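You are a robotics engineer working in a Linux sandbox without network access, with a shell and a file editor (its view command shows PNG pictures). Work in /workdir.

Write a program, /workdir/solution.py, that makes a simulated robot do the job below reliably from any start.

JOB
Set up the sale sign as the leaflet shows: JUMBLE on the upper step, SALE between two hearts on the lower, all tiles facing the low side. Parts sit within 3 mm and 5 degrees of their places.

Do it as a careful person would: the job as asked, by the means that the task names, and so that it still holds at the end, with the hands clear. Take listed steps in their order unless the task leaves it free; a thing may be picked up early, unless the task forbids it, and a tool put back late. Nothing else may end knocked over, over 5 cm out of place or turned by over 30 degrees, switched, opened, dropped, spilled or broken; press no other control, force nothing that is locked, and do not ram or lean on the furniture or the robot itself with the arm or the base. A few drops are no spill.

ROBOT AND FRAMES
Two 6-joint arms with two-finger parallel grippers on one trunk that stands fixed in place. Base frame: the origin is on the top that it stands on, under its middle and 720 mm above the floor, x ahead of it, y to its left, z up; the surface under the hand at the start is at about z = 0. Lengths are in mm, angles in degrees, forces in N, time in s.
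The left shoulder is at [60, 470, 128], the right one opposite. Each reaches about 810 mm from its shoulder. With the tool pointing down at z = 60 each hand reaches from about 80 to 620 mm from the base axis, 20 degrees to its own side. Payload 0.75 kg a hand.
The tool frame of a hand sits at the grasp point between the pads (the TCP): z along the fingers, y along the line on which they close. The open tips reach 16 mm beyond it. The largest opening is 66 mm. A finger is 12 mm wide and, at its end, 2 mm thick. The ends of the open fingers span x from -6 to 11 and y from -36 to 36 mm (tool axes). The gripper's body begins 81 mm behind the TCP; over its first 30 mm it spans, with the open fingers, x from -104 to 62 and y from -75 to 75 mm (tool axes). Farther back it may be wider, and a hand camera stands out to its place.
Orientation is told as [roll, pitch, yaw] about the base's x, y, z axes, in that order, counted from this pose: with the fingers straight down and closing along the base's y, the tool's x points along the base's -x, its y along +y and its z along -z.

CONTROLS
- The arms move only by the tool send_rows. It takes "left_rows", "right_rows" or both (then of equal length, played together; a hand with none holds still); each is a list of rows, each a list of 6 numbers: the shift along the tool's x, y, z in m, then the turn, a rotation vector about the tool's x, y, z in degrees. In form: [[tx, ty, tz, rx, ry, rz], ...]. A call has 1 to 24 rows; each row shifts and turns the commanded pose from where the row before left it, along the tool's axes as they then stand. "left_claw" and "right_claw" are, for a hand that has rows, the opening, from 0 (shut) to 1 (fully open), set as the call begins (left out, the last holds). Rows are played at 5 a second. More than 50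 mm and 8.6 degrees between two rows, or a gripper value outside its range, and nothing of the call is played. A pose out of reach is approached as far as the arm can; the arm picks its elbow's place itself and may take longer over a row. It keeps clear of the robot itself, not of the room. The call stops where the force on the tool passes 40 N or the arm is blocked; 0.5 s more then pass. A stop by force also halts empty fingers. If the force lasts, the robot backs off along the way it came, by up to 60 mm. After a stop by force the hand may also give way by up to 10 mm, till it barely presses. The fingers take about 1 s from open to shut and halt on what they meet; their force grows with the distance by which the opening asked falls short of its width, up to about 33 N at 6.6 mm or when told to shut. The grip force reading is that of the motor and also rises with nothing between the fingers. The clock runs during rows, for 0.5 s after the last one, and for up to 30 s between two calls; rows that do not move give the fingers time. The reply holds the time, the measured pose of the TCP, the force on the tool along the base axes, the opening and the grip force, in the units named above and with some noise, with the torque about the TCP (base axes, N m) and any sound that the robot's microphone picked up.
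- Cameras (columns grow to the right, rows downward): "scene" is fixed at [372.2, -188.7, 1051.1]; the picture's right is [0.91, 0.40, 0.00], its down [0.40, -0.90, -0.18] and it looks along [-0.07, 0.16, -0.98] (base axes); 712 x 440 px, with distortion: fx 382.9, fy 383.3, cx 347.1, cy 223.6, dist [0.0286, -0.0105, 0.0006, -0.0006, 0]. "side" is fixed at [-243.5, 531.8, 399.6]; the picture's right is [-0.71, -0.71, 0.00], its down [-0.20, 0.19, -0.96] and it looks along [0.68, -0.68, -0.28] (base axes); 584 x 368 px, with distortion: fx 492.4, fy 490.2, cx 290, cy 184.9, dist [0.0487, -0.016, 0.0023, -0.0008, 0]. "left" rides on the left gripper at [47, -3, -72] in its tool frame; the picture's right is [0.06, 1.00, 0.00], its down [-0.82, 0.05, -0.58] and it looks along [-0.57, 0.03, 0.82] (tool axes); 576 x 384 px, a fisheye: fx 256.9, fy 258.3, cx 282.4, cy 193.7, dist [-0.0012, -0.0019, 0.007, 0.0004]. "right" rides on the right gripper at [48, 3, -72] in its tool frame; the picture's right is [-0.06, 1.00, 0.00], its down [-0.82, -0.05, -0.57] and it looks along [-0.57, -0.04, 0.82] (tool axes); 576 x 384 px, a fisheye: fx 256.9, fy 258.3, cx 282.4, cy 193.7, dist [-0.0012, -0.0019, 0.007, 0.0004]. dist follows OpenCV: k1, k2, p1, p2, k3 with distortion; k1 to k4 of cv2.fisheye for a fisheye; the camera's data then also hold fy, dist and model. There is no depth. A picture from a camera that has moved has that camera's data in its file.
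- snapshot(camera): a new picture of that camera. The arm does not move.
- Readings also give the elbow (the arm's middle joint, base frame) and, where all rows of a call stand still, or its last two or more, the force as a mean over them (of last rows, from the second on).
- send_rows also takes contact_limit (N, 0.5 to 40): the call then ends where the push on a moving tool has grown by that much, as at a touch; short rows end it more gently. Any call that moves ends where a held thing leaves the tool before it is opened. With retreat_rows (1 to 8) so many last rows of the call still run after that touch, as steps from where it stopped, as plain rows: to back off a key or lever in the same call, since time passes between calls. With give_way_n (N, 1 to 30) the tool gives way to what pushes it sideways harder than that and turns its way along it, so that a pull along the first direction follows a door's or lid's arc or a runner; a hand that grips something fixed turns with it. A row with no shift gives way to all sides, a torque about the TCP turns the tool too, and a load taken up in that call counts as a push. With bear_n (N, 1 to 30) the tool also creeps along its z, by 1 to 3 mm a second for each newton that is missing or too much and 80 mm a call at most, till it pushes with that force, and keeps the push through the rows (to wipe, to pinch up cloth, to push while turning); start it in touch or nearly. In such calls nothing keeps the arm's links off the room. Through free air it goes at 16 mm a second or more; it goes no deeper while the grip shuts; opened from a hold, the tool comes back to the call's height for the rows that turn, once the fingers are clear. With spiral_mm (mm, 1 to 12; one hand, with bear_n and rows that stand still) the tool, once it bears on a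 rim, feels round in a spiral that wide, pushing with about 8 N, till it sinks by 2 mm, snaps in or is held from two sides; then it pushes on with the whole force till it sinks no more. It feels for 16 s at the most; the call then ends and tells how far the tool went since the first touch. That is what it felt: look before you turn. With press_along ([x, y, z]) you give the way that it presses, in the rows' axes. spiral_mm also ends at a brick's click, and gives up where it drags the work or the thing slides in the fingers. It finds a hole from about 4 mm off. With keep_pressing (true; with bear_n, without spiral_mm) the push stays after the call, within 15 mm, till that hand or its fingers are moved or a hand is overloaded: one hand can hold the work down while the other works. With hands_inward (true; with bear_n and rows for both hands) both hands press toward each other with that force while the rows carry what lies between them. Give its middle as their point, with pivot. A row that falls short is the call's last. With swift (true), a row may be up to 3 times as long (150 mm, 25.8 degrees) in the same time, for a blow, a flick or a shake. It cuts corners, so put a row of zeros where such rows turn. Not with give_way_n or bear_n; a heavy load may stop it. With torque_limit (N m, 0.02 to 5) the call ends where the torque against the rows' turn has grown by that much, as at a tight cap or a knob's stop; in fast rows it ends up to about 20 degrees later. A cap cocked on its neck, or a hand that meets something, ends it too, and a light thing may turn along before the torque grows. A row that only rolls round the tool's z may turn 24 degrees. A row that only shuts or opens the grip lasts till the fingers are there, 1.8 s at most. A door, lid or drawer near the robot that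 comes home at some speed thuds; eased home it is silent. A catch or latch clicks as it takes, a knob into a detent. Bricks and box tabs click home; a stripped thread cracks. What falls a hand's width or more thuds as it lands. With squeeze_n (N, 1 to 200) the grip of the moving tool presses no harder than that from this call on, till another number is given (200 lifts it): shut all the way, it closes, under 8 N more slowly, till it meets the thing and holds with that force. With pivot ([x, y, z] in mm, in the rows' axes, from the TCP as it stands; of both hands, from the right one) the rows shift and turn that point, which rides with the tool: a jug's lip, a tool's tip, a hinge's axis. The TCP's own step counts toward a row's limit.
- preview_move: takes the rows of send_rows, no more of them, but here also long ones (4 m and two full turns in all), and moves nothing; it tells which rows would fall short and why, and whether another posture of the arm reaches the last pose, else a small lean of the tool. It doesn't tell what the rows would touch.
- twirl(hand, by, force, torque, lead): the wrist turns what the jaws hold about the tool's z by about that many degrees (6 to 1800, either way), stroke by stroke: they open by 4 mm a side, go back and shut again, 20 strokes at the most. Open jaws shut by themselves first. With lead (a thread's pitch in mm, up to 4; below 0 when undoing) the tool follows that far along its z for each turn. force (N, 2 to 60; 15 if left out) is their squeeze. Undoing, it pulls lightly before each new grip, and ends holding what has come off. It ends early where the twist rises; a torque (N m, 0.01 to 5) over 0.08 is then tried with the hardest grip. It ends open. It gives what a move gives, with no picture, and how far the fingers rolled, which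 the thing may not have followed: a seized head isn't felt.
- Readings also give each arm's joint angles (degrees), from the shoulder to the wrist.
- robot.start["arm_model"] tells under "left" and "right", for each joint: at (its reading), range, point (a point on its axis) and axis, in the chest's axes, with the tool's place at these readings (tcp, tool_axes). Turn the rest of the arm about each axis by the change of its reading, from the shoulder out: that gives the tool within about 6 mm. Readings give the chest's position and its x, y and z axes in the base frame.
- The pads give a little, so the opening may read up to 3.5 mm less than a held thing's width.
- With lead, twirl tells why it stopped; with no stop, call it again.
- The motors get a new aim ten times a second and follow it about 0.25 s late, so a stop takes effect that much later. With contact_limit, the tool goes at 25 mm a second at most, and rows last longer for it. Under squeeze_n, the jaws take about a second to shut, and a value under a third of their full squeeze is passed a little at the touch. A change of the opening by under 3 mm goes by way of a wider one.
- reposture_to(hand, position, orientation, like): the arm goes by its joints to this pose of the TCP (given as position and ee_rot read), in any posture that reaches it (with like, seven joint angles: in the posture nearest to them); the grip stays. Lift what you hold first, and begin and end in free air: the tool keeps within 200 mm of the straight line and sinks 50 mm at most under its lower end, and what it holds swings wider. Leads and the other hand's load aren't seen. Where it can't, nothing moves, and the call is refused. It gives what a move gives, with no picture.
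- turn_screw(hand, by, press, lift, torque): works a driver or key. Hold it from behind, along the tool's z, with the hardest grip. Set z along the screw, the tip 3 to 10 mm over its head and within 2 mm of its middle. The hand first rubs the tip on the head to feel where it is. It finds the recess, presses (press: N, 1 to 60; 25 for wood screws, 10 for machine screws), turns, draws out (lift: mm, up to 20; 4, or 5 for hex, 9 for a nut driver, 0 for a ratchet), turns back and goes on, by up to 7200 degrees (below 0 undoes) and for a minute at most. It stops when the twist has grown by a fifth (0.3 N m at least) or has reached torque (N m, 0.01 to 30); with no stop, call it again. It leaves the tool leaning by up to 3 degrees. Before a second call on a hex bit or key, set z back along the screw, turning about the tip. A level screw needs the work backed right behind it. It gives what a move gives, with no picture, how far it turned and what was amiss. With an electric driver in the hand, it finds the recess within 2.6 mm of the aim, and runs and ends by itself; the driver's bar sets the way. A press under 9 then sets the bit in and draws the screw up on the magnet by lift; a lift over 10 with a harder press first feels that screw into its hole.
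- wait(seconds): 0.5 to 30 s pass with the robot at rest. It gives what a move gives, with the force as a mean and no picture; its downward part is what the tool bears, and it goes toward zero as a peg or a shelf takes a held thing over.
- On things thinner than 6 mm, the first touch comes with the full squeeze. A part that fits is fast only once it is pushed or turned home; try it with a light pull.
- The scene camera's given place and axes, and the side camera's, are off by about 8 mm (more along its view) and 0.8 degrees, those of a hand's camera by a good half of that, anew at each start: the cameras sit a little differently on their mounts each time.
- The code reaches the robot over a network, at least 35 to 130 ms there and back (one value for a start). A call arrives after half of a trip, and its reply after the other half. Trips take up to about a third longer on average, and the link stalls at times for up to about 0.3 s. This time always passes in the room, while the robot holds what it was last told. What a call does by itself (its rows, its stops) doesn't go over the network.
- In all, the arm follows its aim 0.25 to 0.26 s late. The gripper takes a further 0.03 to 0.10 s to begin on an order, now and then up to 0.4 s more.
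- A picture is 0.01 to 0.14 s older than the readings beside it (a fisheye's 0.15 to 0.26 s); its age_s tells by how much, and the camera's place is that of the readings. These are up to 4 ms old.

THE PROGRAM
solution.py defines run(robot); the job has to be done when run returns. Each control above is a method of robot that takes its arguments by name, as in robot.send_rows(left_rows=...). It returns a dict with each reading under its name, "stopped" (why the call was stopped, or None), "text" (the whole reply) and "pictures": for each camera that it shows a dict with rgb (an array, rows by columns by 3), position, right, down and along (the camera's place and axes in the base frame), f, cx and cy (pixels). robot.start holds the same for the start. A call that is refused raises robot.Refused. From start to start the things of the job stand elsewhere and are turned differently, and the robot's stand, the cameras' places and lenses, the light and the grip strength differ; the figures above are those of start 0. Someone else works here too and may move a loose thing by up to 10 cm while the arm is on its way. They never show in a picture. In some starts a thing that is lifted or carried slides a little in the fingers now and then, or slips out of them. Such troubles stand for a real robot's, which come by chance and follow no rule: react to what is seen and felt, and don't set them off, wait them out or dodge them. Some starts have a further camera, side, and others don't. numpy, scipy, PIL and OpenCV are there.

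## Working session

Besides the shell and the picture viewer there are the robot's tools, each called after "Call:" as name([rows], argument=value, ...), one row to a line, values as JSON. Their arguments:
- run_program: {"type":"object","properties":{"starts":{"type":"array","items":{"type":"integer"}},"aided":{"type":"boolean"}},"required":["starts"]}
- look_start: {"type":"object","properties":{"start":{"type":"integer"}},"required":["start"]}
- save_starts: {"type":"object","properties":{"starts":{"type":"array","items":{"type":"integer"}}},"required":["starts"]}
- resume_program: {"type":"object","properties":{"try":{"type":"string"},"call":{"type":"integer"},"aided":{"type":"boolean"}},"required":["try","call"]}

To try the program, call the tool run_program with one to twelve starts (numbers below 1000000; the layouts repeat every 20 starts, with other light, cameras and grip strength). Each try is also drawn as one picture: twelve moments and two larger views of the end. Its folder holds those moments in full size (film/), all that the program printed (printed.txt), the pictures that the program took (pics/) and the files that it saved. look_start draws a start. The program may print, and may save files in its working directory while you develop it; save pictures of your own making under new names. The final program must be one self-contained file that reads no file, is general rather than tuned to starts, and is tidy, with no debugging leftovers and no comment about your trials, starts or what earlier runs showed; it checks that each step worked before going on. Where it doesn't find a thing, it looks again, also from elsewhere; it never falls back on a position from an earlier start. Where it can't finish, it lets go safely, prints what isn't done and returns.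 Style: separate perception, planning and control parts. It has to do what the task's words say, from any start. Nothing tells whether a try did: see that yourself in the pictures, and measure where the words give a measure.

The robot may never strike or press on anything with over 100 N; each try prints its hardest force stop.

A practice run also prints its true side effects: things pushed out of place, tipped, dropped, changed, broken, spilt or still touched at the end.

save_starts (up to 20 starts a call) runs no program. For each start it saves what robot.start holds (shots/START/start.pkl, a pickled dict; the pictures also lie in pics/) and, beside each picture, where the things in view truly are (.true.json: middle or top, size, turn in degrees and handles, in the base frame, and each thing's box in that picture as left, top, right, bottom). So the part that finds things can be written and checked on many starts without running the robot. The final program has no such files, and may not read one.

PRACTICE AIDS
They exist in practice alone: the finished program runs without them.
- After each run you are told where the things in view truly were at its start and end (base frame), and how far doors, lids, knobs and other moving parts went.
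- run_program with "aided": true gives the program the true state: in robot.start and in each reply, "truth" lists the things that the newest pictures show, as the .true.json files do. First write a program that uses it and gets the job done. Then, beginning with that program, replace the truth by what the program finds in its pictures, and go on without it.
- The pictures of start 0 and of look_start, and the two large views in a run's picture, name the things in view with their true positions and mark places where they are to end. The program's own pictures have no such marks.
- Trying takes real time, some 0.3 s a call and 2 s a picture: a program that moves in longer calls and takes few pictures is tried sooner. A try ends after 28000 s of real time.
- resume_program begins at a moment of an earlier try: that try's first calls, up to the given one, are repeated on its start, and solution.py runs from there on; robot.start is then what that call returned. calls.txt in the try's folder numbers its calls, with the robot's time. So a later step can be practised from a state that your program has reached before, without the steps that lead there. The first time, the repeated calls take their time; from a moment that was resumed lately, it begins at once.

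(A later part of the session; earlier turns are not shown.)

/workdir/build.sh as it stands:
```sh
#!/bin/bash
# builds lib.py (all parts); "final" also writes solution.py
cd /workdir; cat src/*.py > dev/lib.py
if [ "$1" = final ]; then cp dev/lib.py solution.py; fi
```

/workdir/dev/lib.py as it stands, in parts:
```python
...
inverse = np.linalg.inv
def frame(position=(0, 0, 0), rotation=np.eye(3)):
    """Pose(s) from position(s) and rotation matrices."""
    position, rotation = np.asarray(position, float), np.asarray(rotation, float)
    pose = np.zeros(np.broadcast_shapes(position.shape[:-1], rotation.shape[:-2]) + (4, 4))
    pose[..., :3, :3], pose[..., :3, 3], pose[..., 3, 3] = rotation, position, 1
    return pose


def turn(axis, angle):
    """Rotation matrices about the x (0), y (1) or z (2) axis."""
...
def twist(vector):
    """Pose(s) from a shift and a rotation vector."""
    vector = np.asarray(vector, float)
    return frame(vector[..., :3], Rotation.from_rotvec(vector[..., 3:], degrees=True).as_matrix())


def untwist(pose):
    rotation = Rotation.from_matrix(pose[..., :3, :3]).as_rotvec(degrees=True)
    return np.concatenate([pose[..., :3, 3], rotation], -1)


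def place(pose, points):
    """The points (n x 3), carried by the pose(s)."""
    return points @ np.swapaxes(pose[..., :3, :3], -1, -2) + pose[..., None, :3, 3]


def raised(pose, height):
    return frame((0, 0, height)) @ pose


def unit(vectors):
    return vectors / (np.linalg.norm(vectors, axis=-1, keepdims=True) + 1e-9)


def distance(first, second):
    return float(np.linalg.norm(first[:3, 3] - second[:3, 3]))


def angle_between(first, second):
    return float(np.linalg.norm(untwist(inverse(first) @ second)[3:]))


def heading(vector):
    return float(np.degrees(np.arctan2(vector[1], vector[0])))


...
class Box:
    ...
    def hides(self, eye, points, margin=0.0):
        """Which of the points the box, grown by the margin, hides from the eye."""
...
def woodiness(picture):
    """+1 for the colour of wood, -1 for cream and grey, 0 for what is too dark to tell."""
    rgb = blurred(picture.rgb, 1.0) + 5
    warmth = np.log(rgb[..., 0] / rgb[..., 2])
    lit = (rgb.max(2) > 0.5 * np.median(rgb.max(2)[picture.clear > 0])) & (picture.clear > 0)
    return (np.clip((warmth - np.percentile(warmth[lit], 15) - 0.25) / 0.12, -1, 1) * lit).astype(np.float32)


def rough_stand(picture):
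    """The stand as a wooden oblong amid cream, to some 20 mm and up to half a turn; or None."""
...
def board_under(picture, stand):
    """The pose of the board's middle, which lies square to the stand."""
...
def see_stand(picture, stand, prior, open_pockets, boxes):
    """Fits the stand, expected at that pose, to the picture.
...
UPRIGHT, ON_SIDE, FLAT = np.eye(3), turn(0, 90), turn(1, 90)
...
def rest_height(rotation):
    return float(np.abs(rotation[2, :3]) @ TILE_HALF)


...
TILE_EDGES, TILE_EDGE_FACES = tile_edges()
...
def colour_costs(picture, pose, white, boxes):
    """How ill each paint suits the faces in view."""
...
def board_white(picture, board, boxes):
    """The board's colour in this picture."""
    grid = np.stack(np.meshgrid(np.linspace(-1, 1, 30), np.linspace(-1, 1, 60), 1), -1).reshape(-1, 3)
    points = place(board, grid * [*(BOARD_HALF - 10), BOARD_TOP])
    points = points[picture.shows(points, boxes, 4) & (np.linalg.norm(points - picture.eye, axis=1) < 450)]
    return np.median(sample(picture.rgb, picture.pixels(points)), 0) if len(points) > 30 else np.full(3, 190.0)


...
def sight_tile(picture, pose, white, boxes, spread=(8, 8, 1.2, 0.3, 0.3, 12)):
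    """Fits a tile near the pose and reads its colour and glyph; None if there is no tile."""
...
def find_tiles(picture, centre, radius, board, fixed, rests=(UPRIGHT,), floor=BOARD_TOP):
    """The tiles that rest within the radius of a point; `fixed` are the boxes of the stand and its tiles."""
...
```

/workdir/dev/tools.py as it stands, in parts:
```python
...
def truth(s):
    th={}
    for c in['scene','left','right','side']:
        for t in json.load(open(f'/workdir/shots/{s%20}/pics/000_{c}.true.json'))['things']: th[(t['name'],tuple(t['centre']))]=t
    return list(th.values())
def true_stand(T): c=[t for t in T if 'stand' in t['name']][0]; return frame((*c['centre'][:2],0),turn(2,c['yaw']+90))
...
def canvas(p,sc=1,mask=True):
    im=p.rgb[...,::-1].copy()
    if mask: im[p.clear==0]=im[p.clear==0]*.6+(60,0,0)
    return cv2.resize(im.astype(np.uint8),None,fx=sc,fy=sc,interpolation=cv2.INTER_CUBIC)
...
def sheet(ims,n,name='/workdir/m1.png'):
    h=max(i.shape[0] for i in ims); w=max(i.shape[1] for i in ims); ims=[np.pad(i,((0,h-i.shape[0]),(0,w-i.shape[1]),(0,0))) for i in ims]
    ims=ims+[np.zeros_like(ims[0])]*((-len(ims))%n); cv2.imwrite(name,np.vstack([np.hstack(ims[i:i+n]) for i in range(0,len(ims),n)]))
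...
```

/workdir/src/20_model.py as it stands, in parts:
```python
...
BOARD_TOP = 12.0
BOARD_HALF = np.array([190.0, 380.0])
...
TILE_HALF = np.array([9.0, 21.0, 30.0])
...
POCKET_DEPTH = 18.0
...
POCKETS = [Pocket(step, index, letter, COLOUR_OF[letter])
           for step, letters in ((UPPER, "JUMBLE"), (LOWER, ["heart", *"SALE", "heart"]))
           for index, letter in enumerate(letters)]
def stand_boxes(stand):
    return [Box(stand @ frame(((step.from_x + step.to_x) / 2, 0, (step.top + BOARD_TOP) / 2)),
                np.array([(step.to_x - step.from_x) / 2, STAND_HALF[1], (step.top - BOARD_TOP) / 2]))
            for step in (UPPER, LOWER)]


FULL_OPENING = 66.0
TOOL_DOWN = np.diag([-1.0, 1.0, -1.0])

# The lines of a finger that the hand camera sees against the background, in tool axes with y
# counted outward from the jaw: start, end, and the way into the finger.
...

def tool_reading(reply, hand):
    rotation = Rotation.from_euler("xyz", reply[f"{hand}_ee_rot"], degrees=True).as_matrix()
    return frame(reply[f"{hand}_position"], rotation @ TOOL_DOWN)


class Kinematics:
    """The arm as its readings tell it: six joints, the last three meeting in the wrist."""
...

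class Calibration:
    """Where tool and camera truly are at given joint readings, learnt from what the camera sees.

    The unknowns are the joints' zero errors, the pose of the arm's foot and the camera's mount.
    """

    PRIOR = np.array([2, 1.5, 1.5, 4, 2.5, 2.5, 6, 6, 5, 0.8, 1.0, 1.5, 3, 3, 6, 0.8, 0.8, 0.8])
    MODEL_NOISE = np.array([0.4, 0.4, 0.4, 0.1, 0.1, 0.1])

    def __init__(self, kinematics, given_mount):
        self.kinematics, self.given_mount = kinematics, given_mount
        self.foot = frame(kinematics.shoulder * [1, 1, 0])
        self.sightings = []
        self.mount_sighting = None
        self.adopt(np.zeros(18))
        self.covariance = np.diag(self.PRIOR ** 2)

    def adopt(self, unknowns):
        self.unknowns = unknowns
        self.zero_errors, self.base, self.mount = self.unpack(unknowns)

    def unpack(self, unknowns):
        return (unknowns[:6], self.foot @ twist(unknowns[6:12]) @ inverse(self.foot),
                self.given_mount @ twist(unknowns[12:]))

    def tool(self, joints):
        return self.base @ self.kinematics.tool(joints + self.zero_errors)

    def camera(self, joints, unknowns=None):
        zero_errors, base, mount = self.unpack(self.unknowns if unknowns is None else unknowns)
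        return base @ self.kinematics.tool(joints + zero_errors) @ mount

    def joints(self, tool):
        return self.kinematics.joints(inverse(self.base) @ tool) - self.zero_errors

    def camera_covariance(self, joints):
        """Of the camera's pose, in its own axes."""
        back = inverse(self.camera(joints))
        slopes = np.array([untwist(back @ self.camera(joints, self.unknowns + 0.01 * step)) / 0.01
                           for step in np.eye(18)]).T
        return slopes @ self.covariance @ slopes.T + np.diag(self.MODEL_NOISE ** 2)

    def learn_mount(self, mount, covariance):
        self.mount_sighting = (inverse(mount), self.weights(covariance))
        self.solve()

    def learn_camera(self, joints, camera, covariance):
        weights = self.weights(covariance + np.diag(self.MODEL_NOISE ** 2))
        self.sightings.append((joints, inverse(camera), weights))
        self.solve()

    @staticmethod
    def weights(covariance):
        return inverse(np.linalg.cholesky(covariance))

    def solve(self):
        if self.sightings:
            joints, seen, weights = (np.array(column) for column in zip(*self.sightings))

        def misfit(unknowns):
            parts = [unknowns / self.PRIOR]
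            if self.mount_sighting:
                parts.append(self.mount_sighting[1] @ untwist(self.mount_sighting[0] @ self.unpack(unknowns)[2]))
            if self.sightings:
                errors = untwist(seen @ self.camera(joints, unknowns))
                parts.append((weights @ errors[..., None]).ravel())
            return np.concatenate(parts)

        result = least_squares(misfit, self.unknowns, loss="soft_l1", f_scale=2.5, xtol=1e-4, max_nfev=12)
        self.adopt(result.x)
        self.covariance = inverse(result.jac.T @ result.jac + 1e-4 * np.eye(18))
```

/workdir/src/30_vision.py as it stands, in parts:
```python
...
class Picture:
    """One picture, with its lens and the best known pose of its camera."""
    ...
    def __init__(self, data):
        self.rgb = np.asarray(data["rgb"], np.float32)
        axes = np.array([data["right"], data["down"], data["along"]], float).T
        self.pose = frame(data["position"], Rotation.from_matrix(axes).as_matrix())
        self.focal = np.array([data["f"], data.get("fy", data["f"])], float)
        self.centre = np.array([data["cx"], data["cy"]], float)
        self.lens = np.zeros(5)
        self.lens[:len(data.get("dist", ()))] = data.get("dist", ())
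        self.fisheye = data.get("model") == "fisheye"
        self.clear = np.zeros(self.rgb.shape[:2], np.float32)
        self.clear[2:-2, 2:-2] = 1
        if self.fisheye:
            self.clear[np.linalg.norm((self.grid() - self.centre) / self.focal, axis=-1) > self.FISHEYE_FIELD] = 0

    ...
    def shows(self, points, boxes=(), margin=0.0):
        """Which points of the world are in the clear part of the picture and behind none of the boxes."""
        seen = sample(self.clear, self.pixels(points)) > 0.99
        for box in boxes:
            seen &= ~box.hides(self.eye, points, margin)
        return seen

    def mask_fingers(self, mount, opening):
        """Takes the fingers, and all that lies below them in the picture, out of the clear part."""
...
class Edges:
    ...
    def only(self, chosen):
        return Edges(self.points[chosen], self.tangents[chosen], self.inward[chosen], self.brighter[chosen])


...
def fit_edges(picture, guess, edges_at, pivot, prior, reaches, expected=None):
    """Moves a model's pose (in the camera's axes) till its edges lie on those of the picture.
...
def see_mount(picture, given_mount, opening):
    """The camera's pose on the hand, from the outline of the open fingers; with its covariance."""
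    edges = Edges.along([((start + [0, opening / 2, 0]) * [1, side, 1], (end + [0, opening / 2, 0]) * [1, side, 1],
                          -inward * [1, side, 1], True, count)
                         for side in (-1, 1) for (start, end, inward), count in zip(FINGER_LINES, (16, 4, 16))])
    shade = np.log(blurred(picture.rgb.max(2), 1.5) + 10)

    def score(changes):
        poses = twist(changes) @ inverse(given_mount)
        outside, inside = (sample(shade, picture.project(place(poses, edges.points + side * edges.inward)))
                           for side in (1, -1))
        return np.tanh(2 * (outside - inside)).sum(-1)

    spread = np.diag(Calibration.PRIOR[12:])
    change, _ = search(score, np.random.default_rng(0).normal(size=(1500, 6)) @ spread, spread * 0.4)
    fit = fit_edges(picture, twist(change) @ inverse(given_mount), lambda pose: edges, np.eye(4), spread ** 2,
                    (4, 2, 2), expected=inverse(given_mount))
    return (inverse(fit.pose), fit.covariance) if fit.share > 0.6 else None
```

```bash
cd /workdir && python - <<'EOF'
import re
p='src/20_model.py'; s=open(p).read()
a=s.index('class Calibration:')
s=s[:a]+'''class Calibration:
    """Where tool and camera truly are at given joint readings, learnt from what the camera sees.

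    The unknowns are the joints' zero errors, the pose of the arm's foot, the camera's mount, and
    how far the anchor (the stand, where it was first seen) is shifted and turned on the table.
    """

    PRIOR = np.array([2, 1.5, 1.5, 4, 2.5, 2.5, 6, 6, 5, 0.8, 1.0, 1.5, *MOUNT_SPREAD, 8, 8, 3])
    MODEL_NOISE = np.array([0.4, 0.4, 0.4, 0.1, 0.1, 0.1])

    def __init__(self, kinematics, given_mount):
        self.kinematics, self.given_mount = kinematics, given_mount
        self.foot = frame(kinematics.shoulder * [1, 1, 0])
        self.anchor = np.eye(4)
        self.sightings = []
        self.mount_sighting = None
        self.adopt(np.zeros(len(self.PRIOR)))
        self.covariance = np.diag(self.PRIOR ** 2)

    def adopt(self, unknowns):
        self.unknowns = unknowns
        self.zero_errors, self.base, self.mount = self.unpack(unknowns)

    def unpack(self, unknowns):
        slip = self.anchor @ frame((*unknowns[18:20], 0), turn(2, unknowns[20])) @ inverse(self.anchor)
        return (unknowns[:6], slip @ self.foot @ twist(unknowns[6:12]) @ inverse(self.foot),
                self.given_mount @ twist(unknowns[12:18]))

    def tool(self, joints):
        return self.base @ self.kinematics.tool(joints + self.zero_errors)

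    def camera(self, joints, unknowns=None):
        zero_errors, base, mount = self.unpack(self.unknowns if unknowns is None else unknowns)
        return base @ self.kinematics.tool(joints + zero_errors) @ mount

    def joints(self, tool):
        return self.kinematics.joints(inverse(self.base) @ tool) - self.zero_errors

    def camera_covariance(self, joints):
        """Of the camera's pose, in its own axes."""
        back = inverse(self.camera(joints))
        slopes = np.array([untwist(back @ self.camera(joints, self.unknowns + 0.01 * step)) / 0.01
                           for step in np.eye(len(self.PRIOR))]).T
        return slopes @ self.covariance @ slopes.T + np.diag(self.MODEL_NOISE ** 2)

    def learn_mount(self, mount, covariance):
        self.mount_sighting = (inverse(mount), self.weights(covariance))
        self.solve()

    def learn_camera(self, joints, camera, covariance):
        weights = self.weights(covariance + np.diag(self.MODEL_NOISE ** 2))
        self.sightings.append((joints, inverse(camera), weights))
        self.solve()

    @staticmethod
    def weights(covariance):
        return inverse(np.linalg.cholesky(covariance))

    def solve(self):
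        if self.sightings:
            joints, seen, weights = (np.array(column) for column in zip(*self.sightings))

        def misfit(unknowns):
            parts = [unknowns / self.PRIOR]
            if self.mount_sighting:
                parts.append(self.mount_sighting[1] @ untwist(self.mount_sighting[0] @ self.unpack(unknowns)[2]))
            if self.sightings:
                errors = untwist(seen @ self.camera(joints, unknowns))
                parts.append((weights @ errors[..., None]).ravel())
            return np.concatenate(parts)

        result = least_squares(misfit, self.unknowns, loss="soft_l1", f_scale=2.5, xtol=1e-4, max_nfev=12)
        self.adopt(result.x)
        self.covariance = inverse(result.jac.T @ result.jac + np.diag(0.01 / self.PRIOR ** 2))
'''
s=s.replace('''TOOL_DOWN = np.diag([-1.0, 1.0, -1.0])
''','''TOOL_DOWN = np.diag([-1.0, 1.0, -1.0])
MOUNT_SPREAD = np.array([3, 3, 6, 0.8, 0.8, 0.8])     # of a hand camera's given pose, in its own axes
''')
s=s.replace('''def tool_reading(reply, hand):''','''# A finger's cross sections: z, x from, x to, thickness. Then the gripper's body: lower and upper corners.
FINGER_SECTIONS = np.array([[-81, -32, 32, 25], [-55, -30, 38, 25], [-35, -22, 25, 22], [-15, -13, 15, 15.6],
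                            [16.5, -1.5, 8.7, 2.6]])
HAND_BLOCKS = np.array([[[-32, -75, -111], [32, 75, -81]], [[30, -20, -100], [66, 20, -58]],
                        [[-104, -38, -125], [-30, 38, -84]], [[-50, -50, -230], [50, 50, -111]]])


def surface_points(low, high, spacing=15):
    """Points on the faces of a box."""
    axes = [np.linspace(a, b, int(np.ceil((b - a) / spacing)) + 1) for a, b in zip(low, high)]
    grid = np.stack(np.meshgrid(*axes), -1).reshape(-1, 3)
    return grid[(np.isclose(grid, low) | np.isclose(grid, high)).any(1)]


BODY_POINTS = np.vstack([surface_points(low, high, 18 if high[2] > -100 else 40) for low, high in HAND_BLOCKS])
TILE_POINTS = surface_points(-TILE_HALF, TILE_HALF, 12)


def hand_points(opening):
    """Points on the outside of the gripper, in tool axes."""
    points = [BODY_POINTS]
    for z in np.linspace(FINGER_SECTIONS[0, 0], FINGER_SECTIONS[-1, 0], 12):
        start, end, thickness = (np.interp(z, FINGER_SECTIONS[:, 0], column) for column in FINGER_SECTIONS.T[1:])
        across = [side * (opening / 2 + out) for side in (-1, 1) for out in (0, thickness)]
        points.append(list(itertools.product(np.linspace(start, end, 2 + int((end - start) / 20)), across, [z])))
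    return np.vstack(points)


def tool_reading(reply, hand):''')
open(p,'w').write(s)
p='src/30_vision.py'; s=open(p).read()
s=s.replace("np.diag(Calibration.PRIOR[12:])","np.diag(MOUNT_SPREAD)")
open(p,'w').write(s)
EOF
cat > src/39_scene.py <<'EOF'

# ======================================================================================
# Perception: what is where
# ======================================================================================

# The half turns that leave a tile's shape as it is, and how they change the signs of face and top.
HALF_TURNS = [(np.eye(4), 1, 1), (frame(rotation=turn(2, 180)), -1, 1),
              (frame(rotation=turn(0, 180)), 1, -1), (frame(rotation=turn(1, 180)), -1, -1)]


@dataclass(eq=False)
class Tile:
    """All that is known of one tile. `face` and `top` tell how sure the pose's x and z senses are."""
    pose: np.ndarray
    precision: float = 0.0
    colour_costs: dict = field(default_factory=dict)
    face: float = 0.0
    top: float = 0.0
    trust: float = 0.0
    pocket: Pocket = None

    @property
    def colour(self):
        return min(self.colour_costs, key=self.colour_costs.get)

    @property
    def box(self):
        return Box(self.pose, TILE_HALF)

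    @property
    def upright(self):
        return self.pose[2, 2] > 0.9

    def take_in(self, sighting):
        half_turn, face_sign, top_sign = min(HALF_TURNS, key=lambda entry: angle_between(self.pose, sighting.pose @ entry[0]))
        change = untwist(inverse(self.pose) @ sighting.pose @ half_turn)
        earlier = 0.25 * self.precision
        self.pose = self.pose @ twist(change * sighting.precision / (sighting.precision + earlier))
        self.precision = sighting.precision + earlier
        self.trust = min(self.trust + sighting.quality - 0.6, 1.0)
        for name, cost in sighting.colour_costs.items():
            self.colour_costs[name] = self.colour_costs.get(name, 0) + cost * sighting.quality
        self.face += face_sign * sighting.face
        self.top += top_sign * sighting.top
        for half_turn, face_sign, top_sign in HALF_TURNS:
            if self.face * face_sign >= 0 and self.top * top_sign >= 0:
                self.pose, self.face, self.top = self.pose @ half_turn, abs(self.face), abs(self.top)
                break

    def matches(self, sighting):
        turned = min(angle_between(self.pose, sighting.pose @ half_turn) for half_turn, _, _ in HALF_TURNS)
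        return distance(self.pose, sighting.pose) < 12 and turned < 15


def levelled(pose, eye):
    """The stand's pose, turned about the eye till it is level, and set on the table."""
    axis = np.cross(pose[:3, 2], [0, 0, 1])
    swing = twist([0, 0, 0, *(unit(axis) * np.degrees(np.arcsin(np.linalg.norm(axis))))])
    pose = frame(eye) @ swing @ frame(-eye) @ pose
    return frame((*pose[:2, 3], 0), turn(2, heading(pose[:, 0])))


def is_stand(fit):
    return fit.matched > 60 and fit.share > 0.75


class Scene:
    """The stand, the board and the tiles, in the frame that both arms are calibrated to."""

    def __init__(self):
        self.stand = None
        self.board = None
        self.tiles = []

    def tile_in(self, pocket):
        return next((tile for tile in self.tiles if tile.pocket == pocket), None)

    def loose_tiles(self):
        return [tile for tile in self.tiles if tile.pocket is None]

    def fixed_boxes(self):
        return [*stand_boxes(self.stand), *(tile.box for tile in self.tiles if tile.pocket)]

    def tile_boxes(self, without=None):
        return [tile.box for tile in self.tiles if tile is not without]

    def fit_stand(self, picture, stand, prior, held=()):
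        open_pockets = [pocket for pocket in POCKETS if not self.tile_in(pocket)]
        return see_stand(picture, stand, prior, open_pockets, [*self.tile_boxes(), *held])

    def discover_stand(self, picture, rough, prior):
        """The stand's pose from a rough one that may be off by half a turn; or None."""
        guesses = [rough, rough @ frame(rotation=turn(2, 180))]
        fit = max((self.fit_stand(picture, guess, prior) for guess in guesses), key=lambda fit: fit.matched)
        return levelled(picture.pose @ fit.pose, picture.eye) if is_stand(fit) else None

    def note_tiles(self, picture, centre, radius, rests=(UPRIGHT,), floor=BOARD_TOP):
        """Brings the tiles within the radius up to date; returns those that were seen."""
        fixed = self.fixed_boxes()
        sightings = find_tiles(picture, centre, radius, self.board, fixed, rests, floor)
        seen = []
        for sighting in sightings:
            tile = next((tile for tile in self.loose_tiles() if tile not in seen and tile.matches(sighting)), None)
            if tile is None:
                if sighting.quality < 0.7:
                    continue
                tile = Tile(sighting.pose, top=2.0 if sighting.pose[2, 2] > 0.9 else 0.0)
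                self.tiles.append(tile)
            tile.take_in(sighting)
            seen.append(tile)
        for tile in self.loose_tiles():
            if tile not in seen and np.linalg.norm(tile.pose[:2, 3] - centre[:2]) < radius:
                self.look_for(tile, picture, seen)
        return seen

    def look_for(self, tile, picture, seen):
        """A tile that should show but wasn't among those seen: fits it where it was, else doubts it."""
        boxes = [*self.fixed_boxes(), *(other.box for other in seen)]
        crowded_out = any(other.box.clearance(place(tile.pose, TILE_POINTS)).min() < -3 and other.trust > tile.trust - 0.7
                          for other in seen)
        upper_face = place(tile.pose, TILE_POINTS)
        upper_face = upper_face[upper_face[:, 2] > upper_face[:, 2].max() - 3]
        if not crowded_out:
            if not picture.shows(upper_face, boxes, 2).all() or distance(tile.pose, picture.pose) > 340:
                return
            sighting = sight_tile(picture, tile.pose, board_white(picture, self.board, boxes), boxes)
            if sighting and sighting.quality > 0.62 and tile.matches(sighting):
                tile.take_in(sighting)
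                seen.append(tile)
                return
        tile.trust -= 0.35
        if tile.trust < 0 or crowded_out:
            self.tiles.remove(tile)


def see_held_tile(picture, mount, tile_in_tool):
    """Fits the tile in the fingers, where it may have slid or turned; the fit's pose is in the camera's axes."""
    into_camera = inverse(mount)
    eye = place(inverse(tile_in_tool), mount[None, :3, 3])[0]
    sight = eye - TILE_EDGES.points
    facing = (TILE_EDGE_FACES * unit(sight)[:, None]).sum(-1)
    edges = TILE_EDGES.only(facing.max(1) > 0.06)
    spread = np.diag([4, 0.6, 4, 0.6, 5, 0.6])
    return fit_edges(picture, into_camera @ tile_in_tool, lambda pose: edges, into_camera, spread ** 2, (12, 8, 4, 2.5, 2))
EOF
cat > src/50_plan.py <<'EOF'

# ======================================================================================
# Planning
# ======================================================================================

JOINT_LOWS = np.array([-160, -90, 36, -100, 12, -169])
JOINT_HIGHS = np.array([160, 66, 150, 100, 121, 169])
TRUNK = Box(frame((40, 0, 300)), np.array([55.0, 55.0, 300.0]))
HOVER = 42.0        # how far over a grasp or a set-down the hand pauses to look
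PLAY = 11.0         # room between each open finger and the tile


def tool_pose(position, yaw, tilt=0.0):
    """Fingers down; a positive tilt lowers the camera's side of the hand."""
    return frame(position, turn(2, yaw) @ TOOL_DOWN @ turn(1, -np.asarray(tilt, float)))


@dataclass(frozen=True, eq=False)
class Grip:
    """How a tile is held: the tool's pose in the tile's frame, and the width between the fingers."""
    pose: np.ndarray
    width: float

    @property
    def opening(self):
        return min(self.width + 2 * PLAY, FULL_OPENING)

    @classmethod
    def of(cls, axis, sense, angle):
        """Closing along the tile's x (0) or y (1) axis, turned about it by the angle from over the top."""
        closing = sense * np.eye(3)[axis]
        approach = twist([0, 0, 0, *(closing * -angle)])[:3, :3] @ [0, 0, -1]
        rotation = np.array([np.cross(closing, approach), closing, approach]).T
        point = np.clip(-approach * [16, 16, 40], [-11, -9, -18], [11, 9, 18]) - 2 * rotation[:, 0]
        return cls(frame(point, rotation), 2 * TILE_HALF[axis])


# For a pocket the camera is on the reader's right, where the pockets are still open.
SEATING_GRIPS = [Grip.of(0, -1, angle) for angle in (0, 5, 10, 15, 20, -5, -10, -15, -20)]
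ALL_GRIPS = [Grip.of(axis, sense, angle) for axis in (0, 1) for sense in (-1, 1) for angle in np.arange(-180, 180, 7.5)]


@dataclass
class Move:
    """One pick and place: to the pocket, or to a free spot from which the tile can be taken better."""
    hand: str
    grip: Grip
    goal: np.ndarray
    to_pocket: bool


class Planner:
    def __init__(self, scene, calibrations):
        self.scene, self.calibrations = scene, calibrations

    def obstacles(self, without=None):
        board = self.scene.board
        leaflet = board @ frame((BOARD_HALF[0] + 8, 0, 0), turn(1, 33)) @ frame((20, 0, 165))
        return [*stand_boxes(self.scene.stand), *self.scene.tile_boxes(without), TRUNK,
                Box(leaflet, np.array([20.0, BOARD_HALF[1], 165.0]))]

    def joints(self, hand, tools):
        """Joint angles for the tool pose(s); NaN where the arm would be near a limit."""
        joints = self.calibrations[hand].joints(tools)
        within = ((joints > JOINT_LOWS) & (joints < JOINT_HIGHS)).all(-1, keepdims=True)
        return np.where(within, joints, np.nan)

    def strain(self, hand, tools):
        """How awkward the pose(s) are for the arm; infinite when out of reach."""
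        joints = self.joints(hand, tools)
        lean = np.degrees(np.arccos(np.clip(-tools[..., 2, 2], -1, 1)))
        cost = (np.maximum(58 - joints[..., 2], 0) / 12) ** 2 + (lean / 20) ** 2 + (joints[..., 5] / 200) ** 4
        return np.where(np.isnan(cost) | (lean > 61), np.inf, cost)

    @staticmethod
    def clearance(tools, points, boxes, enough=25.0):
        """The least distance between the boxes and the points, carried to the tool pose(s)."""
        points = place(tools, points).reshape(-1, 3)
        least = enough
        for box in boxes:
            reach = np.abs(box.pose[:3, :3]) @ box.half + enough
            near = points[(np.abs(points - box.pose[:3, 3]) < reach).all(1)]
            if len(near):
                least = min(least, box.clearance(near).min())
        return least

    def room_to_grip(self, tool, opening, boxes, rise=HOVER):
        """The open hand's clearance on its way down to a pose; the fingertips may come close to the board."""
        points = hand_points(opening)
        over_board = place(tool, points)[:, 2] - BOARD_TOP + np.where(points[:, 2] > -20, 9, 0)
        tools = np.array([raised(tool, height) for height in np.linspace(0, rise, 4)])
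        return min(self.clearance(tools, points, boxes), over_board.min())

    def grip_cost(self, hand, tile_pose, grip, boxes, rise=HOVER, opening=None):
        tool = tile_pose @ grip.pose
        cost = self.strain(hand, np.array([tool, raised(tool, rise)])).max()
        if np.isfinite(cost):
            room = self.room_to_grip(tool, opening or grip.opening, boxes, rise)
            cost += np.inf if room < 2 else (max(12 - room, 0) / 4) ** 2
        return cost

    def seating_cost(self, hand, pocket, grip, boxes):
        return self.grip_cost(hand, self.scene.stand @ pocket.seat, grip, boxes, POCKET_DEPTH + 25, grip.width + 8)

    def seating_costs(self, tile, pocket):
        boxes = self.obstacles(tile)
        costs = {(hand, grip): self.seating_cost(hand, pocket, grip, boxes)
                 for hand in self.calibrations for grip in SEATING_GRIPS}
        return {way: cost for way, cost in costs.items() if np.isfinite(cost)}

    def best_seating(self, tile_pose, seating_costs, boxes):
        """The cheapest way to take a tile from that pose straight to its pocket: cost, hand, grip."""
        best = (np.inf, None, None)
        for (hand, grip), cost in sorted(seating_costs.items(), key=lambda item: item[1]):
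            if cost < best[0]:
                cost += self.grip_cost(hand, tile_pose, grip, boxes)
                best = min(best, (cost, hand, grip), key=lambda way: way[0])
        return best

    def free_spots(self, boxes):
        """Points on the board with room round them."""
        grid = np.stack(np.meshgrid(np.arange(-140, 141, 20), np.arange(-330, 331, 30), BOARD_TOP + 20), -1)
        spots = place(self.scene.board, grid.reshape(-1, 3))
        return spots[np.all([box.clearance(spots) > 56 for box in boxes], 0), :2]

    def next_move(self, tile, pocket):
        """The next pick and place that brings the tile toward its pocket; None if there is none."""
        boxes = self.obstacles(tile)
        seating_costs = self.seating_costs(tile, pocket)
        cost, hand, grip = self.best_seating(tile.pose, seating_costs, boxes)
        if cost < 12:
            return Move(hand, grip, self.scene.stand @ pocket.seat, True)
        return self.regrasp_move(tile, seating_costs, boxes)

    def regrasp_move(self, tile, seating_costs, boxes):
        """Sets the tile upright where it can be seated from; one that is on its head goes on its side first."""
        picks = [(self.grip_cost(hand, tile.pose, grip, boxes), hand, grip)
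                 for hand in self.calibrations for grip in ALL_GRIPS]
        picks = [pick for pick in picks if np.isfinite(pick[0])]
        spots, yaws = self.free_spots(boxes), np.arange(-180, 180, 30) + heading(self.scene.stand[:, 0])
        on_its_head = tile.pose[2, 2] < -0.7
        goals = np.array([frame((*spot, BOARD_TOP + rest_height(rest)), turn(2, yaw) @ rest) for spot in spots
                          for yaw in yaws for rest in ((ON_SIDE, ON_SIDE.T) if on_its_head else (UPRIGHT,))])
        if not picks or not len(goals):
            return None
        onward = np.linalg.norm(goals[:, :2, 3] - tile.pose[:2, 3], axis=1) / 300
        if not on_its_head:
            onward += np.min([cost + self.strain(hand, raised(goals @ grip.pose, HOVER))
                              for (hand, grip), cost in seating_costs.items()] or [np.inf * onward], 0)
        totals = np.array([cost + onward + self.strain(hand, raised(goals @ grip.pose, HOVER)) for cost, hand, grip in picks])
        best = (np.inf, None)
        for index in np.argsort(totals, axis=None)[:400]:
            (cost, hand, grip), goal = picks[index // len(goals)], goals[index % len(goals)]
            if totals.flat[index] >= best[0]:
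                break
            cost += self.grip_cost(hand, goal, grip, boxes) + np.linalg.norm(goal[:2, 3] - tile.pose[:2, 3]) / 300
            if cost < best[0] and not on_its_head:
                cost += self.best_seating(goal, seating_costs, boxes)[0]
            if cost < best[0]:
                best = (cost, Move(hand, grip, goal, False))
        return best[1]

    def line(self, hand, start, end, step=12.0):
        """Joint angles along the straight way between two tool poses; None if the arm can't follow it."""
        change = untwist(inverse(start) @ end)
        count = int(max(np.linalg.norm(change[:3]) / step, np.linalg.norm(change[3:]) / 4)) + 1
        path = self.calibrations[hand].joints(start @ twist(np.linspace(0, 1, count + 1)[1:, None] * change))
        return None if np.isnan(path).any() else path

    def lifted(self, hand, tool, height):
        """Joint angles with the tool at that height at least, drawn toward the shoulder as far as need be."""
        inward = unit((self.calibrations[hand].foot[:3, 3] - tool[:3, 3]) * [1, 1, 0])
        shifts = np.arange(0, 121, 10)[:, None] * inward + [0, 0, max(height - tool[2, 3], 0)]
        joints = self.calibrations[hand].joints(frame(shifts) @ tool)
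        good = joints[:, 2] > JOINT_LOWS[2] - 4
        return joints[good.argmax()] if good.any() else None

    def route(self, hand, start, goal, points, boxes):
        """Joint paths (up, across, down) from joint angles to a tool pose: the lowest that keeps clear."""
        calibration = self.calibrations[hand]
        end, begin = calibration.joints(goal), calibration.tool(start)
        if np.isnan(end).any():
            return None
        floor = Box(frame((0, 0, BOARD_TOP - 500)), np.array([2000.0, 2000.0, 500.0]))
        boxes, best = [*boxes, floor], (-np.inf, None)
        for height in (0, 125, 150, 175, 200, 225, 260):
            up, down = self.lifted(hand, begin, height), self.lifted(hand, goal, height)
            if up is None or down is None:
                break
            legs = [self.line(hand, begin, calibration.tool(up)), between(up, down),
                    self.line(hand, calibration.tool(down), goal)]
            if any(leg is None for leg in legs):
                continue
            rooms = [self.clearance(calibration.tool(leg), points, boxes) for leg in legs]
            room = min(rooms[0] + 14, rooms[1], rooms[2] + 8)
            if room > best[0]:
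                best = (room, [leg for leg, first in zip(legs, (start, up, down)) if np.abs(leg[-1] - first).max() > 0.05])
            if room >= 18:
                break
        return best[1] if best[0] > 4 else None

    def viewpoint(self, hands, joints, point, bearings, slant, reach, without=None):
        """Hand and tool pose from which the camera sees the point.

        It looks along one of the bearings, by the slant from straight down and from that far.
        """
        boxes, options = self.obstacles(without), []
        for hand, bearing, off_axis in itertools.product(hands, bearings, (12, 22, 32, 42, 52)):
            sight = turn(2, bearing) @ turn(1, -slant) @ [0, 0, -1]
            eye = point - sight * reach
            tool = tool_pose((0, 0, 0), bearing, slant - off_axis)
            tool[:3, 3] = eye - tool[:3, :3] @ self.calibrations[hand].mount[:3, 3]
            cost = self.strain(hand, tool) + np.abs(self.joints(hand, tool) - joints[hand]).max() / 90
            cost += (max(off_axis - 22, 0) / 25) ** 2 + 4 * any(box.hides(eye, point[None], 8)[0] for box in boxes)
            if np.isfinite(cost):
                options.append((cost, hand, tool))
        for _, hand, tool in sorted(options, key=lambda option: option[0]):
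            if self.clearance(tool, hand_points(FULL_OPENING), self.obstacles()) > 18:
                return hand, tool
        return None


def between(start, end, step=2.5):
    """Joint angles on the straight way in joint space, without the start."""
    count = int(np.abs((end - start) * [1, 1, 1, 0.5, 0.5, 0.25]).max() / step) + 1
    return start + np.linspace(0, 1, count + 1)[1:, None] * (end - start)
EOF
cat > src/60_control.py <<'EOF'

# ======================================================================================
# Control
# ======================================================================================

class Mishap(Exception):
    """A step did not go as planned."""


class Arm:
    """One arm, moved by joint angles. Its joints trail their aim by friction, which is made up for."""

    FRICTION_LAG = np.array([0.11, 0.85, 0.33, 0.11, 0.13, 0.25])
    STILL = [0.0] * 6

    def __init__(self, robot, hand):
        self.robot, self.hand = robot, hand
        self.kinematics = Kinematics(robot.start, hand)
        self.read(robot.start)
        self.aim = self.joints
        self.sag = np.array([0.0, 0.45, -0.17, 0.0, 0.15, -0.07])
        given_mount = inverse(tool_reading(robot.start, hand)) @ Picture(robot.start["pictures"][hand]).pose
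        self.calibration = Calibration(self.kinematics, given_mount)

    def read(self, reply):
        self.joints = self.kinematics.joints(tool_reading(reply, self.hand))
        self.opening = reply[f"{self.hand}_width"]

    @property
    def tool(self):
        return self.calibration.tool(self.joints)

    def picture(self, data=None):
        picture = Picture(data or self.robot.snapshot(camera=self.hand)["pictures"][self.hand])
        picture.joints = self.kinematics.joints(picture.pose @ inverse(self.calibration.given_mount))
        picture.pose = self.calibration.camera(picture.joints)
        picture.mask_fingers(self.calibration.mount, self.opening)
        return picture

    def send(self, rows, opening=None, **options):
        """Plays the rows; returns why they were stopped, or None."""
        if opening is not None:
            options[f"{self.hand}_claw"] = float(np.clip(opening / FULL_OPENING, 0, 1))
        for first in range(0, len(rows), 24):
            reply = self.robot.send_rows(**{f"{self.hand}_rows": rows[first:first + 24]}, **options)
            self.read(reply)
            if reply["stopped"]:
                self.aim = self.joints - self.sag
                return reply["stopped"]
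        return None

    def rows_through(self, aims):
        rows = []
        for start, end in zip([self.aim, *aims], aims):
            for count in itertools.count(1):
                poses = self.kinematics.tool(np.linspace(start, end, count + 1))
                steps = untwist(inverse(poses[:-1]) @ poses[1:])
                if np.linalg.norm(steps[:, :3], axis=1).max() < 45 and np.linalg.norm(steps[:, 3:], axis=1).max() < 8.4:
                    break
            rows += (steps * [0.001, 0.001, 0.001, 1, 1, 1]).tolist()
        return rows

    def follow(self, path, opening=None, touching=False, pause=0):
        """Moves through the joint angles. A joint that has nowhere to go keeps its aim."""
        aims, aim, at, way = [], self.aim, self.joints, np.zeros(6)
        for joints in path:
            moving = np.abs(joints - at) > 0.025
            way = np.where(moving, np.sign(joints - at), way)
            at = np.where(moving, joints, at)
            aim = np.where(moving, joints - self.sag + way * self.FRICTION_LAG, aim)
            aims.append(aim)
        rows = self.rows_through(aims) + [self.STILL] * pause
        self.aim = aim
        stopped = self.send(rows, opening)
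        if stopped:
            raise Mishap(f"the {self.hand} arm was stopped: {stopped}")
        if not touching:
            self.sag = np.where(way != 0, np.clip(self.joints - aim + way * self.FRICTION_LAG, -3, 3), self.sag)

    def settle(self, tool, tolerance=1.5, tries=4):
        """Closes in on a nearby tool pose, moving only the joints that are off."""
        goal = self.calibration.joints(tool)
        for _ in range(tries):
            if distance(self.tool, tool) < tolerance and angle_between(self.tool, tool) < tolerance:
                break
            off = np.abs(goal - self.joints) > tolerance * np.array([0.05, 0.06, 0.08, 0.15, 0.15, 0.4])
            self.follow([np.where(off, goal, self.joints)])

    def set_opening(self, opening):
        self.send([self.STILL], opening)
EOF
./build.sh; cd dev; python -c "
from tools import *
print(len(hand_points(40)), len(TILE_POINTS))
for g in (SEATING_GRIPS[0],SEATING_GRIPS[3]): print(g.pose.round(2))
print(tool_pose((0,0,0),90,15).round(2)); print(tool_pose((0,0,0),0,15).round(2))
"
```

```text
518 78
[[ 0. -1.  0. -0.]
 [-1. -0.  0.  2.]
 [ 0. -0. -1. 18.]
 [ 0.  0.  0.  1.]]
[[ 0.   -1.    0.   -0.  ]
 [-0.97 -0.    0.26 -2.21]
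 [-0.26 -0.   -0.97 18.52]
 [ 0.    0.    0.    1.  ]]
[[-0.   -1.    0.    0.  ]
 [-0.97  0.    0.26  0.  ]
 [-0.26  0.   -0.97  0.  ]
 [ 0.    0.    0.    1.  ]]
[[-0.97  0.    0.26  0.  ]
 [ 0.    1.    0.    0.  ]
 [-0.26  0.   -0.97  0.  ]
 [ 0.    0.    0.    1.  ]]
```

```bash
cd /workdir && cat > src/70_job.py <<'EOF'

# ======================================================================================
# The job
# ======================================================================================

class Job:
    def __init__(self, robot):
        self.robot = robot
        self.arms = {hand: Arm(robot, hand) for hand in ("right", "left")}
        self.scene = Scene()
        self.planner = Planner(self.scene, {hand: arm.calibration for hand, arm in self.arms.items()})
        self.held = None
        self.grip = None

    # ---- moving about ----

    def carried_points(self, arm):
        points = hand_points(arm.opening)
        return points if self.held is None else np.vstack([points, place(inverse(self.grip.pose), TILE_POINTS)])

    def travel(self, arm, tool, opening=None):
        """Takes the hand to a pose by a way that keeps clear of everything."""
        for other in self.arms.values():
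            if other is not arm:
                self.make_way(other, tool)
        legs = self.planner.route(arm.hand, arm.joints, tool, self.carried_points(arm), self.planner.obstacles(self.held))
        if legs is None:
            raise Mishap(f"no clear way for the {arm.hand} hand")
        for leg in legs:
            arm.follow(leg, opening if leg is legs[-1] else None)

    def make_way(self, arm, tool):
        """Parks the arm if its hand is near the pose that the other one is bound for."""
        if distance(arm.tool, tool) < 400:
            self.park(arm)

    def park(self, arm):
        foot = arm.calibration.foot[:3, 3]
        parked = tool_pose(foot + [260, 0, 230], 0)
        if distance(arm.tool, parked) > 40:
            legs = self.planner.route(arm.hand, arm.joints, parked, hand_points(arm.opening), self.planner.obstacles())
            if legs is None:
                raise Mishap(f"no clear way to park the {arm.hand} hand")
            for leg in legs:
                arm.follow(leg)

    def go_straight(self, arm, tool, step=12.0, **options):
        path = self.planner.line(arm.hand, arm.tool, tool, step)
        if path is None:
            raise Mishap(f"the {arm.hand} hand cannot reach there")
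        arm.follow(path, **options)

    # ---- looking ----

    def look(self, arm, data=None):
        """A picture from the hand; where the stand shows in it, the arm's calibration learns from that."""
        picture, calibration = arm.picture(data), arm.calibration
        held = [] if self.held is None else [Box(arm.tool @ inverse(self.grip.pose), TILE_HALF + 2)]
        fit = self.scene.fit_stand(picture, self.scene.stand, calibration.camera_covariance(picture.joints), held)
        picture.stand = fit if is_stand(fit) else None
        if picture.stand:
            calibration.learn_camera(picture.joints, self.scene.stand @ inverse(fit.pose), fit.covariance)
            picture.pose = calibration.camera(picture.joints)
        return picture

    def find_mount(self, arm):
        mount = see_mount(arm.picture(self.robot.start["pictures"][arm.hand]), arm.calibration.given_mount, arm.opening)
        if mount:
            arm.calibration.learn_mount(*mount)

    def find_stand(self):
        for arm in self.arms.values():
            picture = arm.picture(self.robot.start["pictures"][arm.hand])
            rough = rough_stand(picture)
            if rough is not None:
                stand = self.scene.discover_stand(picture, rough, arm.calibration.camera_covariance(picture.joints))
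                if stand is not None:
                    return stand
        return None

    def get_bearings(self):
        for arm in self.arms.values():
            self.find_mount(arm)
        self.scene.stand = self.find_stand()
        self.scene.board = board_under(Picture(self.robot.start["pictures"]["scene"]), self.scene.stand)
        for arm in self.arms.values():
            arm.calibration.anchor = self.scene.stand
            self.look(arm, self.robot.start["pictures"][arm.hand])
EOF
python - <<'EOF'
p='/workdir/src/30_vision.py'; s=open(p).read()
s=s.replace('''self.pose = frame(data["position"], Rotation.from_matrix(axes).as_matrix())
''','''self.pose = frame(data["position"], Rotation.from_matrix(axes).as_matrix())
        self.joints = None      # of the arm that carries the camera
        self.stand = None       # the stand's fit, if it shows
''')
open(p,'w').write(s)
p='/workdir/src/20_model.py'; s=open(p).read()
s=s.replace("        self.anchor = np.eye(4)\n","        self.anchor = frame((350, 0, 0))\n")
open(p,'w').write(s)
EOF
./build.sh; cd dev; cat > t_bear.py <<'EOF'
from tools import *
class R: pass
for s in range(20):
    r=R(); r.start=start(s); S=true_stand(truth(s)); t0=time.time(); j=Job(r)
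    line=f'{s}'
    for arm in j.arms.values():
        j.find_mount(arm); p=arm.picture(r.start['pictures'][arm.hand]); ro=rough_stand(p)
        line+=f" | {arm.hand} {None if ro is None else untwist(inverse(S)@ro)[[0,1,5]].round()}"
    try:
        j.get_bearings()
        line+=f" stand {untwist(inverse(S)@j.scene.stand)[[0,1,5]].round(1)} board {untwist(inverse(j.scene.stand)@j.scene.board)[:2].round()} {[len(a.calibration.sightings) for a in j.arms.values()]} {time.time()-t0:.1f}s"
    except Exception as e: line+=' FAIL '+repr(e)
    print(line)
EOF
python t_bear.py
```

```text
0 | right [7. 2. 0.] | left [-1. -6.  0.] stand [ 4.2 -1.9 -1. ] board [23.  4.] [1, 1] 2.4s
1 | right [-1.  2.  3.] | left [ 7. 30.  3.] stand [ 6.5 -7.2  2.3] board [-4. -3.] [1, 1] 2.4s
2 | right [-7.  8.  0.] | left [-3.  0.  3.] stand [ 3.2 -3.6 -0.2] board [ 34. -16.] [1, 1] 2.3s
3 | right [5. 2. 0.] | left [-15.  18.   3.] stand [2.4 2.3 0.5] board [35. 15.] [1, 1] 2.3s
4 | right [9. 6. 0.] | left [5. 6. 6.] stand [ 1.3  2.4 -1.8] board [20.  4.] [1, 1] 2.1s
5 | right [ 5. -2.  0.] | left [-31.   6.   0.] stand [ 0.4  1.9 -1. ] board [  5. -12.] [1, 1] 2.3s
6 | right [-3.  2. -3.] | left [-7. 14.  3.] stand [ 3.8 -2.4 -2. ] board [17. 17.] [1, 1] 2.1s
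7 | right [-19.  10.  -3.] | left [13. 34.  6.] stand [  4.  -10.4  -2.8] board [21.  1.] [1, 1] 2.2s
8 | right [  1. -26.   0.] | left [-3. 30.  0.] stand [ 8.3 -2.8 -0.6] board [25.  1.] [1, 1] 2.2s
9 | right [-11.   8.   3.] | left [ 5. 24.  6.] stand [ 3.8 -1.6  2.7] board [42.  8.] [1, 1] 2.2s
10 | right None | left None FAIL TypeError("'NoneType' object is not subscriptable")
11 | right [-11.   0.   3.] | left [ 5. 20.  6.] stand [ 6.5 -6.8  1.1] board [27.  6.] [1, 1] 2.3s
12 | right [-1. -4.  0.] | left [ 3. 24.  0.] stand [ 3.3 -1.7 -1.3] board [23. 14.] [1, 1] 2.2s
13 | right [-3. 10.  0.] | left [-23.   6.   0.] stand [ 2.6 -0.6 -1.3] board [18. 19.] [1, 1] 2.2s
14 | right [ 3. -2.  0.] | left [ 3. -2. -3.] stand [ 6.5 -4.2 -0.6] board [24. 42.] [1, 1] 2.4s
15 | right [ 5. -2.  0.] | left [-3. 18.  3.] stand [ 5.6 -2.1 -0.1] board [27.  0.] [1, 1] 2.3s
16 | right [ 11. -10.  -3.] | left [7. 6. 3.] stand [ 4.2 -0.7 -1.6] board [46. 20.] [1, 1] 2.2s
17 | right None | left None FAIL TypeError("'NoneType' object is not subscriptable")
18 | right [ -7. -14.  -6.] | left [ 9. 30.  0.] stand [  8.2 -17.5  -4.6] board [28.  6.] [1, 1] 2.1s
19 | right [-3. -6. -6.] | left [ 1. -2.  0.] stand [ 10.  -12.2  -5.8] board [ 6. 11.] [1, 1] 2.0s
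```

```bash
cd /workdir/dev; cat > x1.py <<'EOF'
from tools import *
ims=[]
for s in (10,17,1):
    st=start(s)
    for c in ('right','left','scene'):
        p=Picture(st['pictures'][c]); w=woodiness(p)
        ims.append(cv2.resize(np.vstack([canvas(p,mask=False),np.dstack([((w+1)*127).astype(np.uint8)]*3)]),(500,660)))
sheet(ims,3); im=cv2.imread('/workdir/m1.png'); cv2.imwrite('/workdir/m1.png',cv2.resize(im,None,fx=.75,fy=.75,interpolation=cv2.INTER_AREA))
EOF
python x1.py
```

```text
(no output)
```

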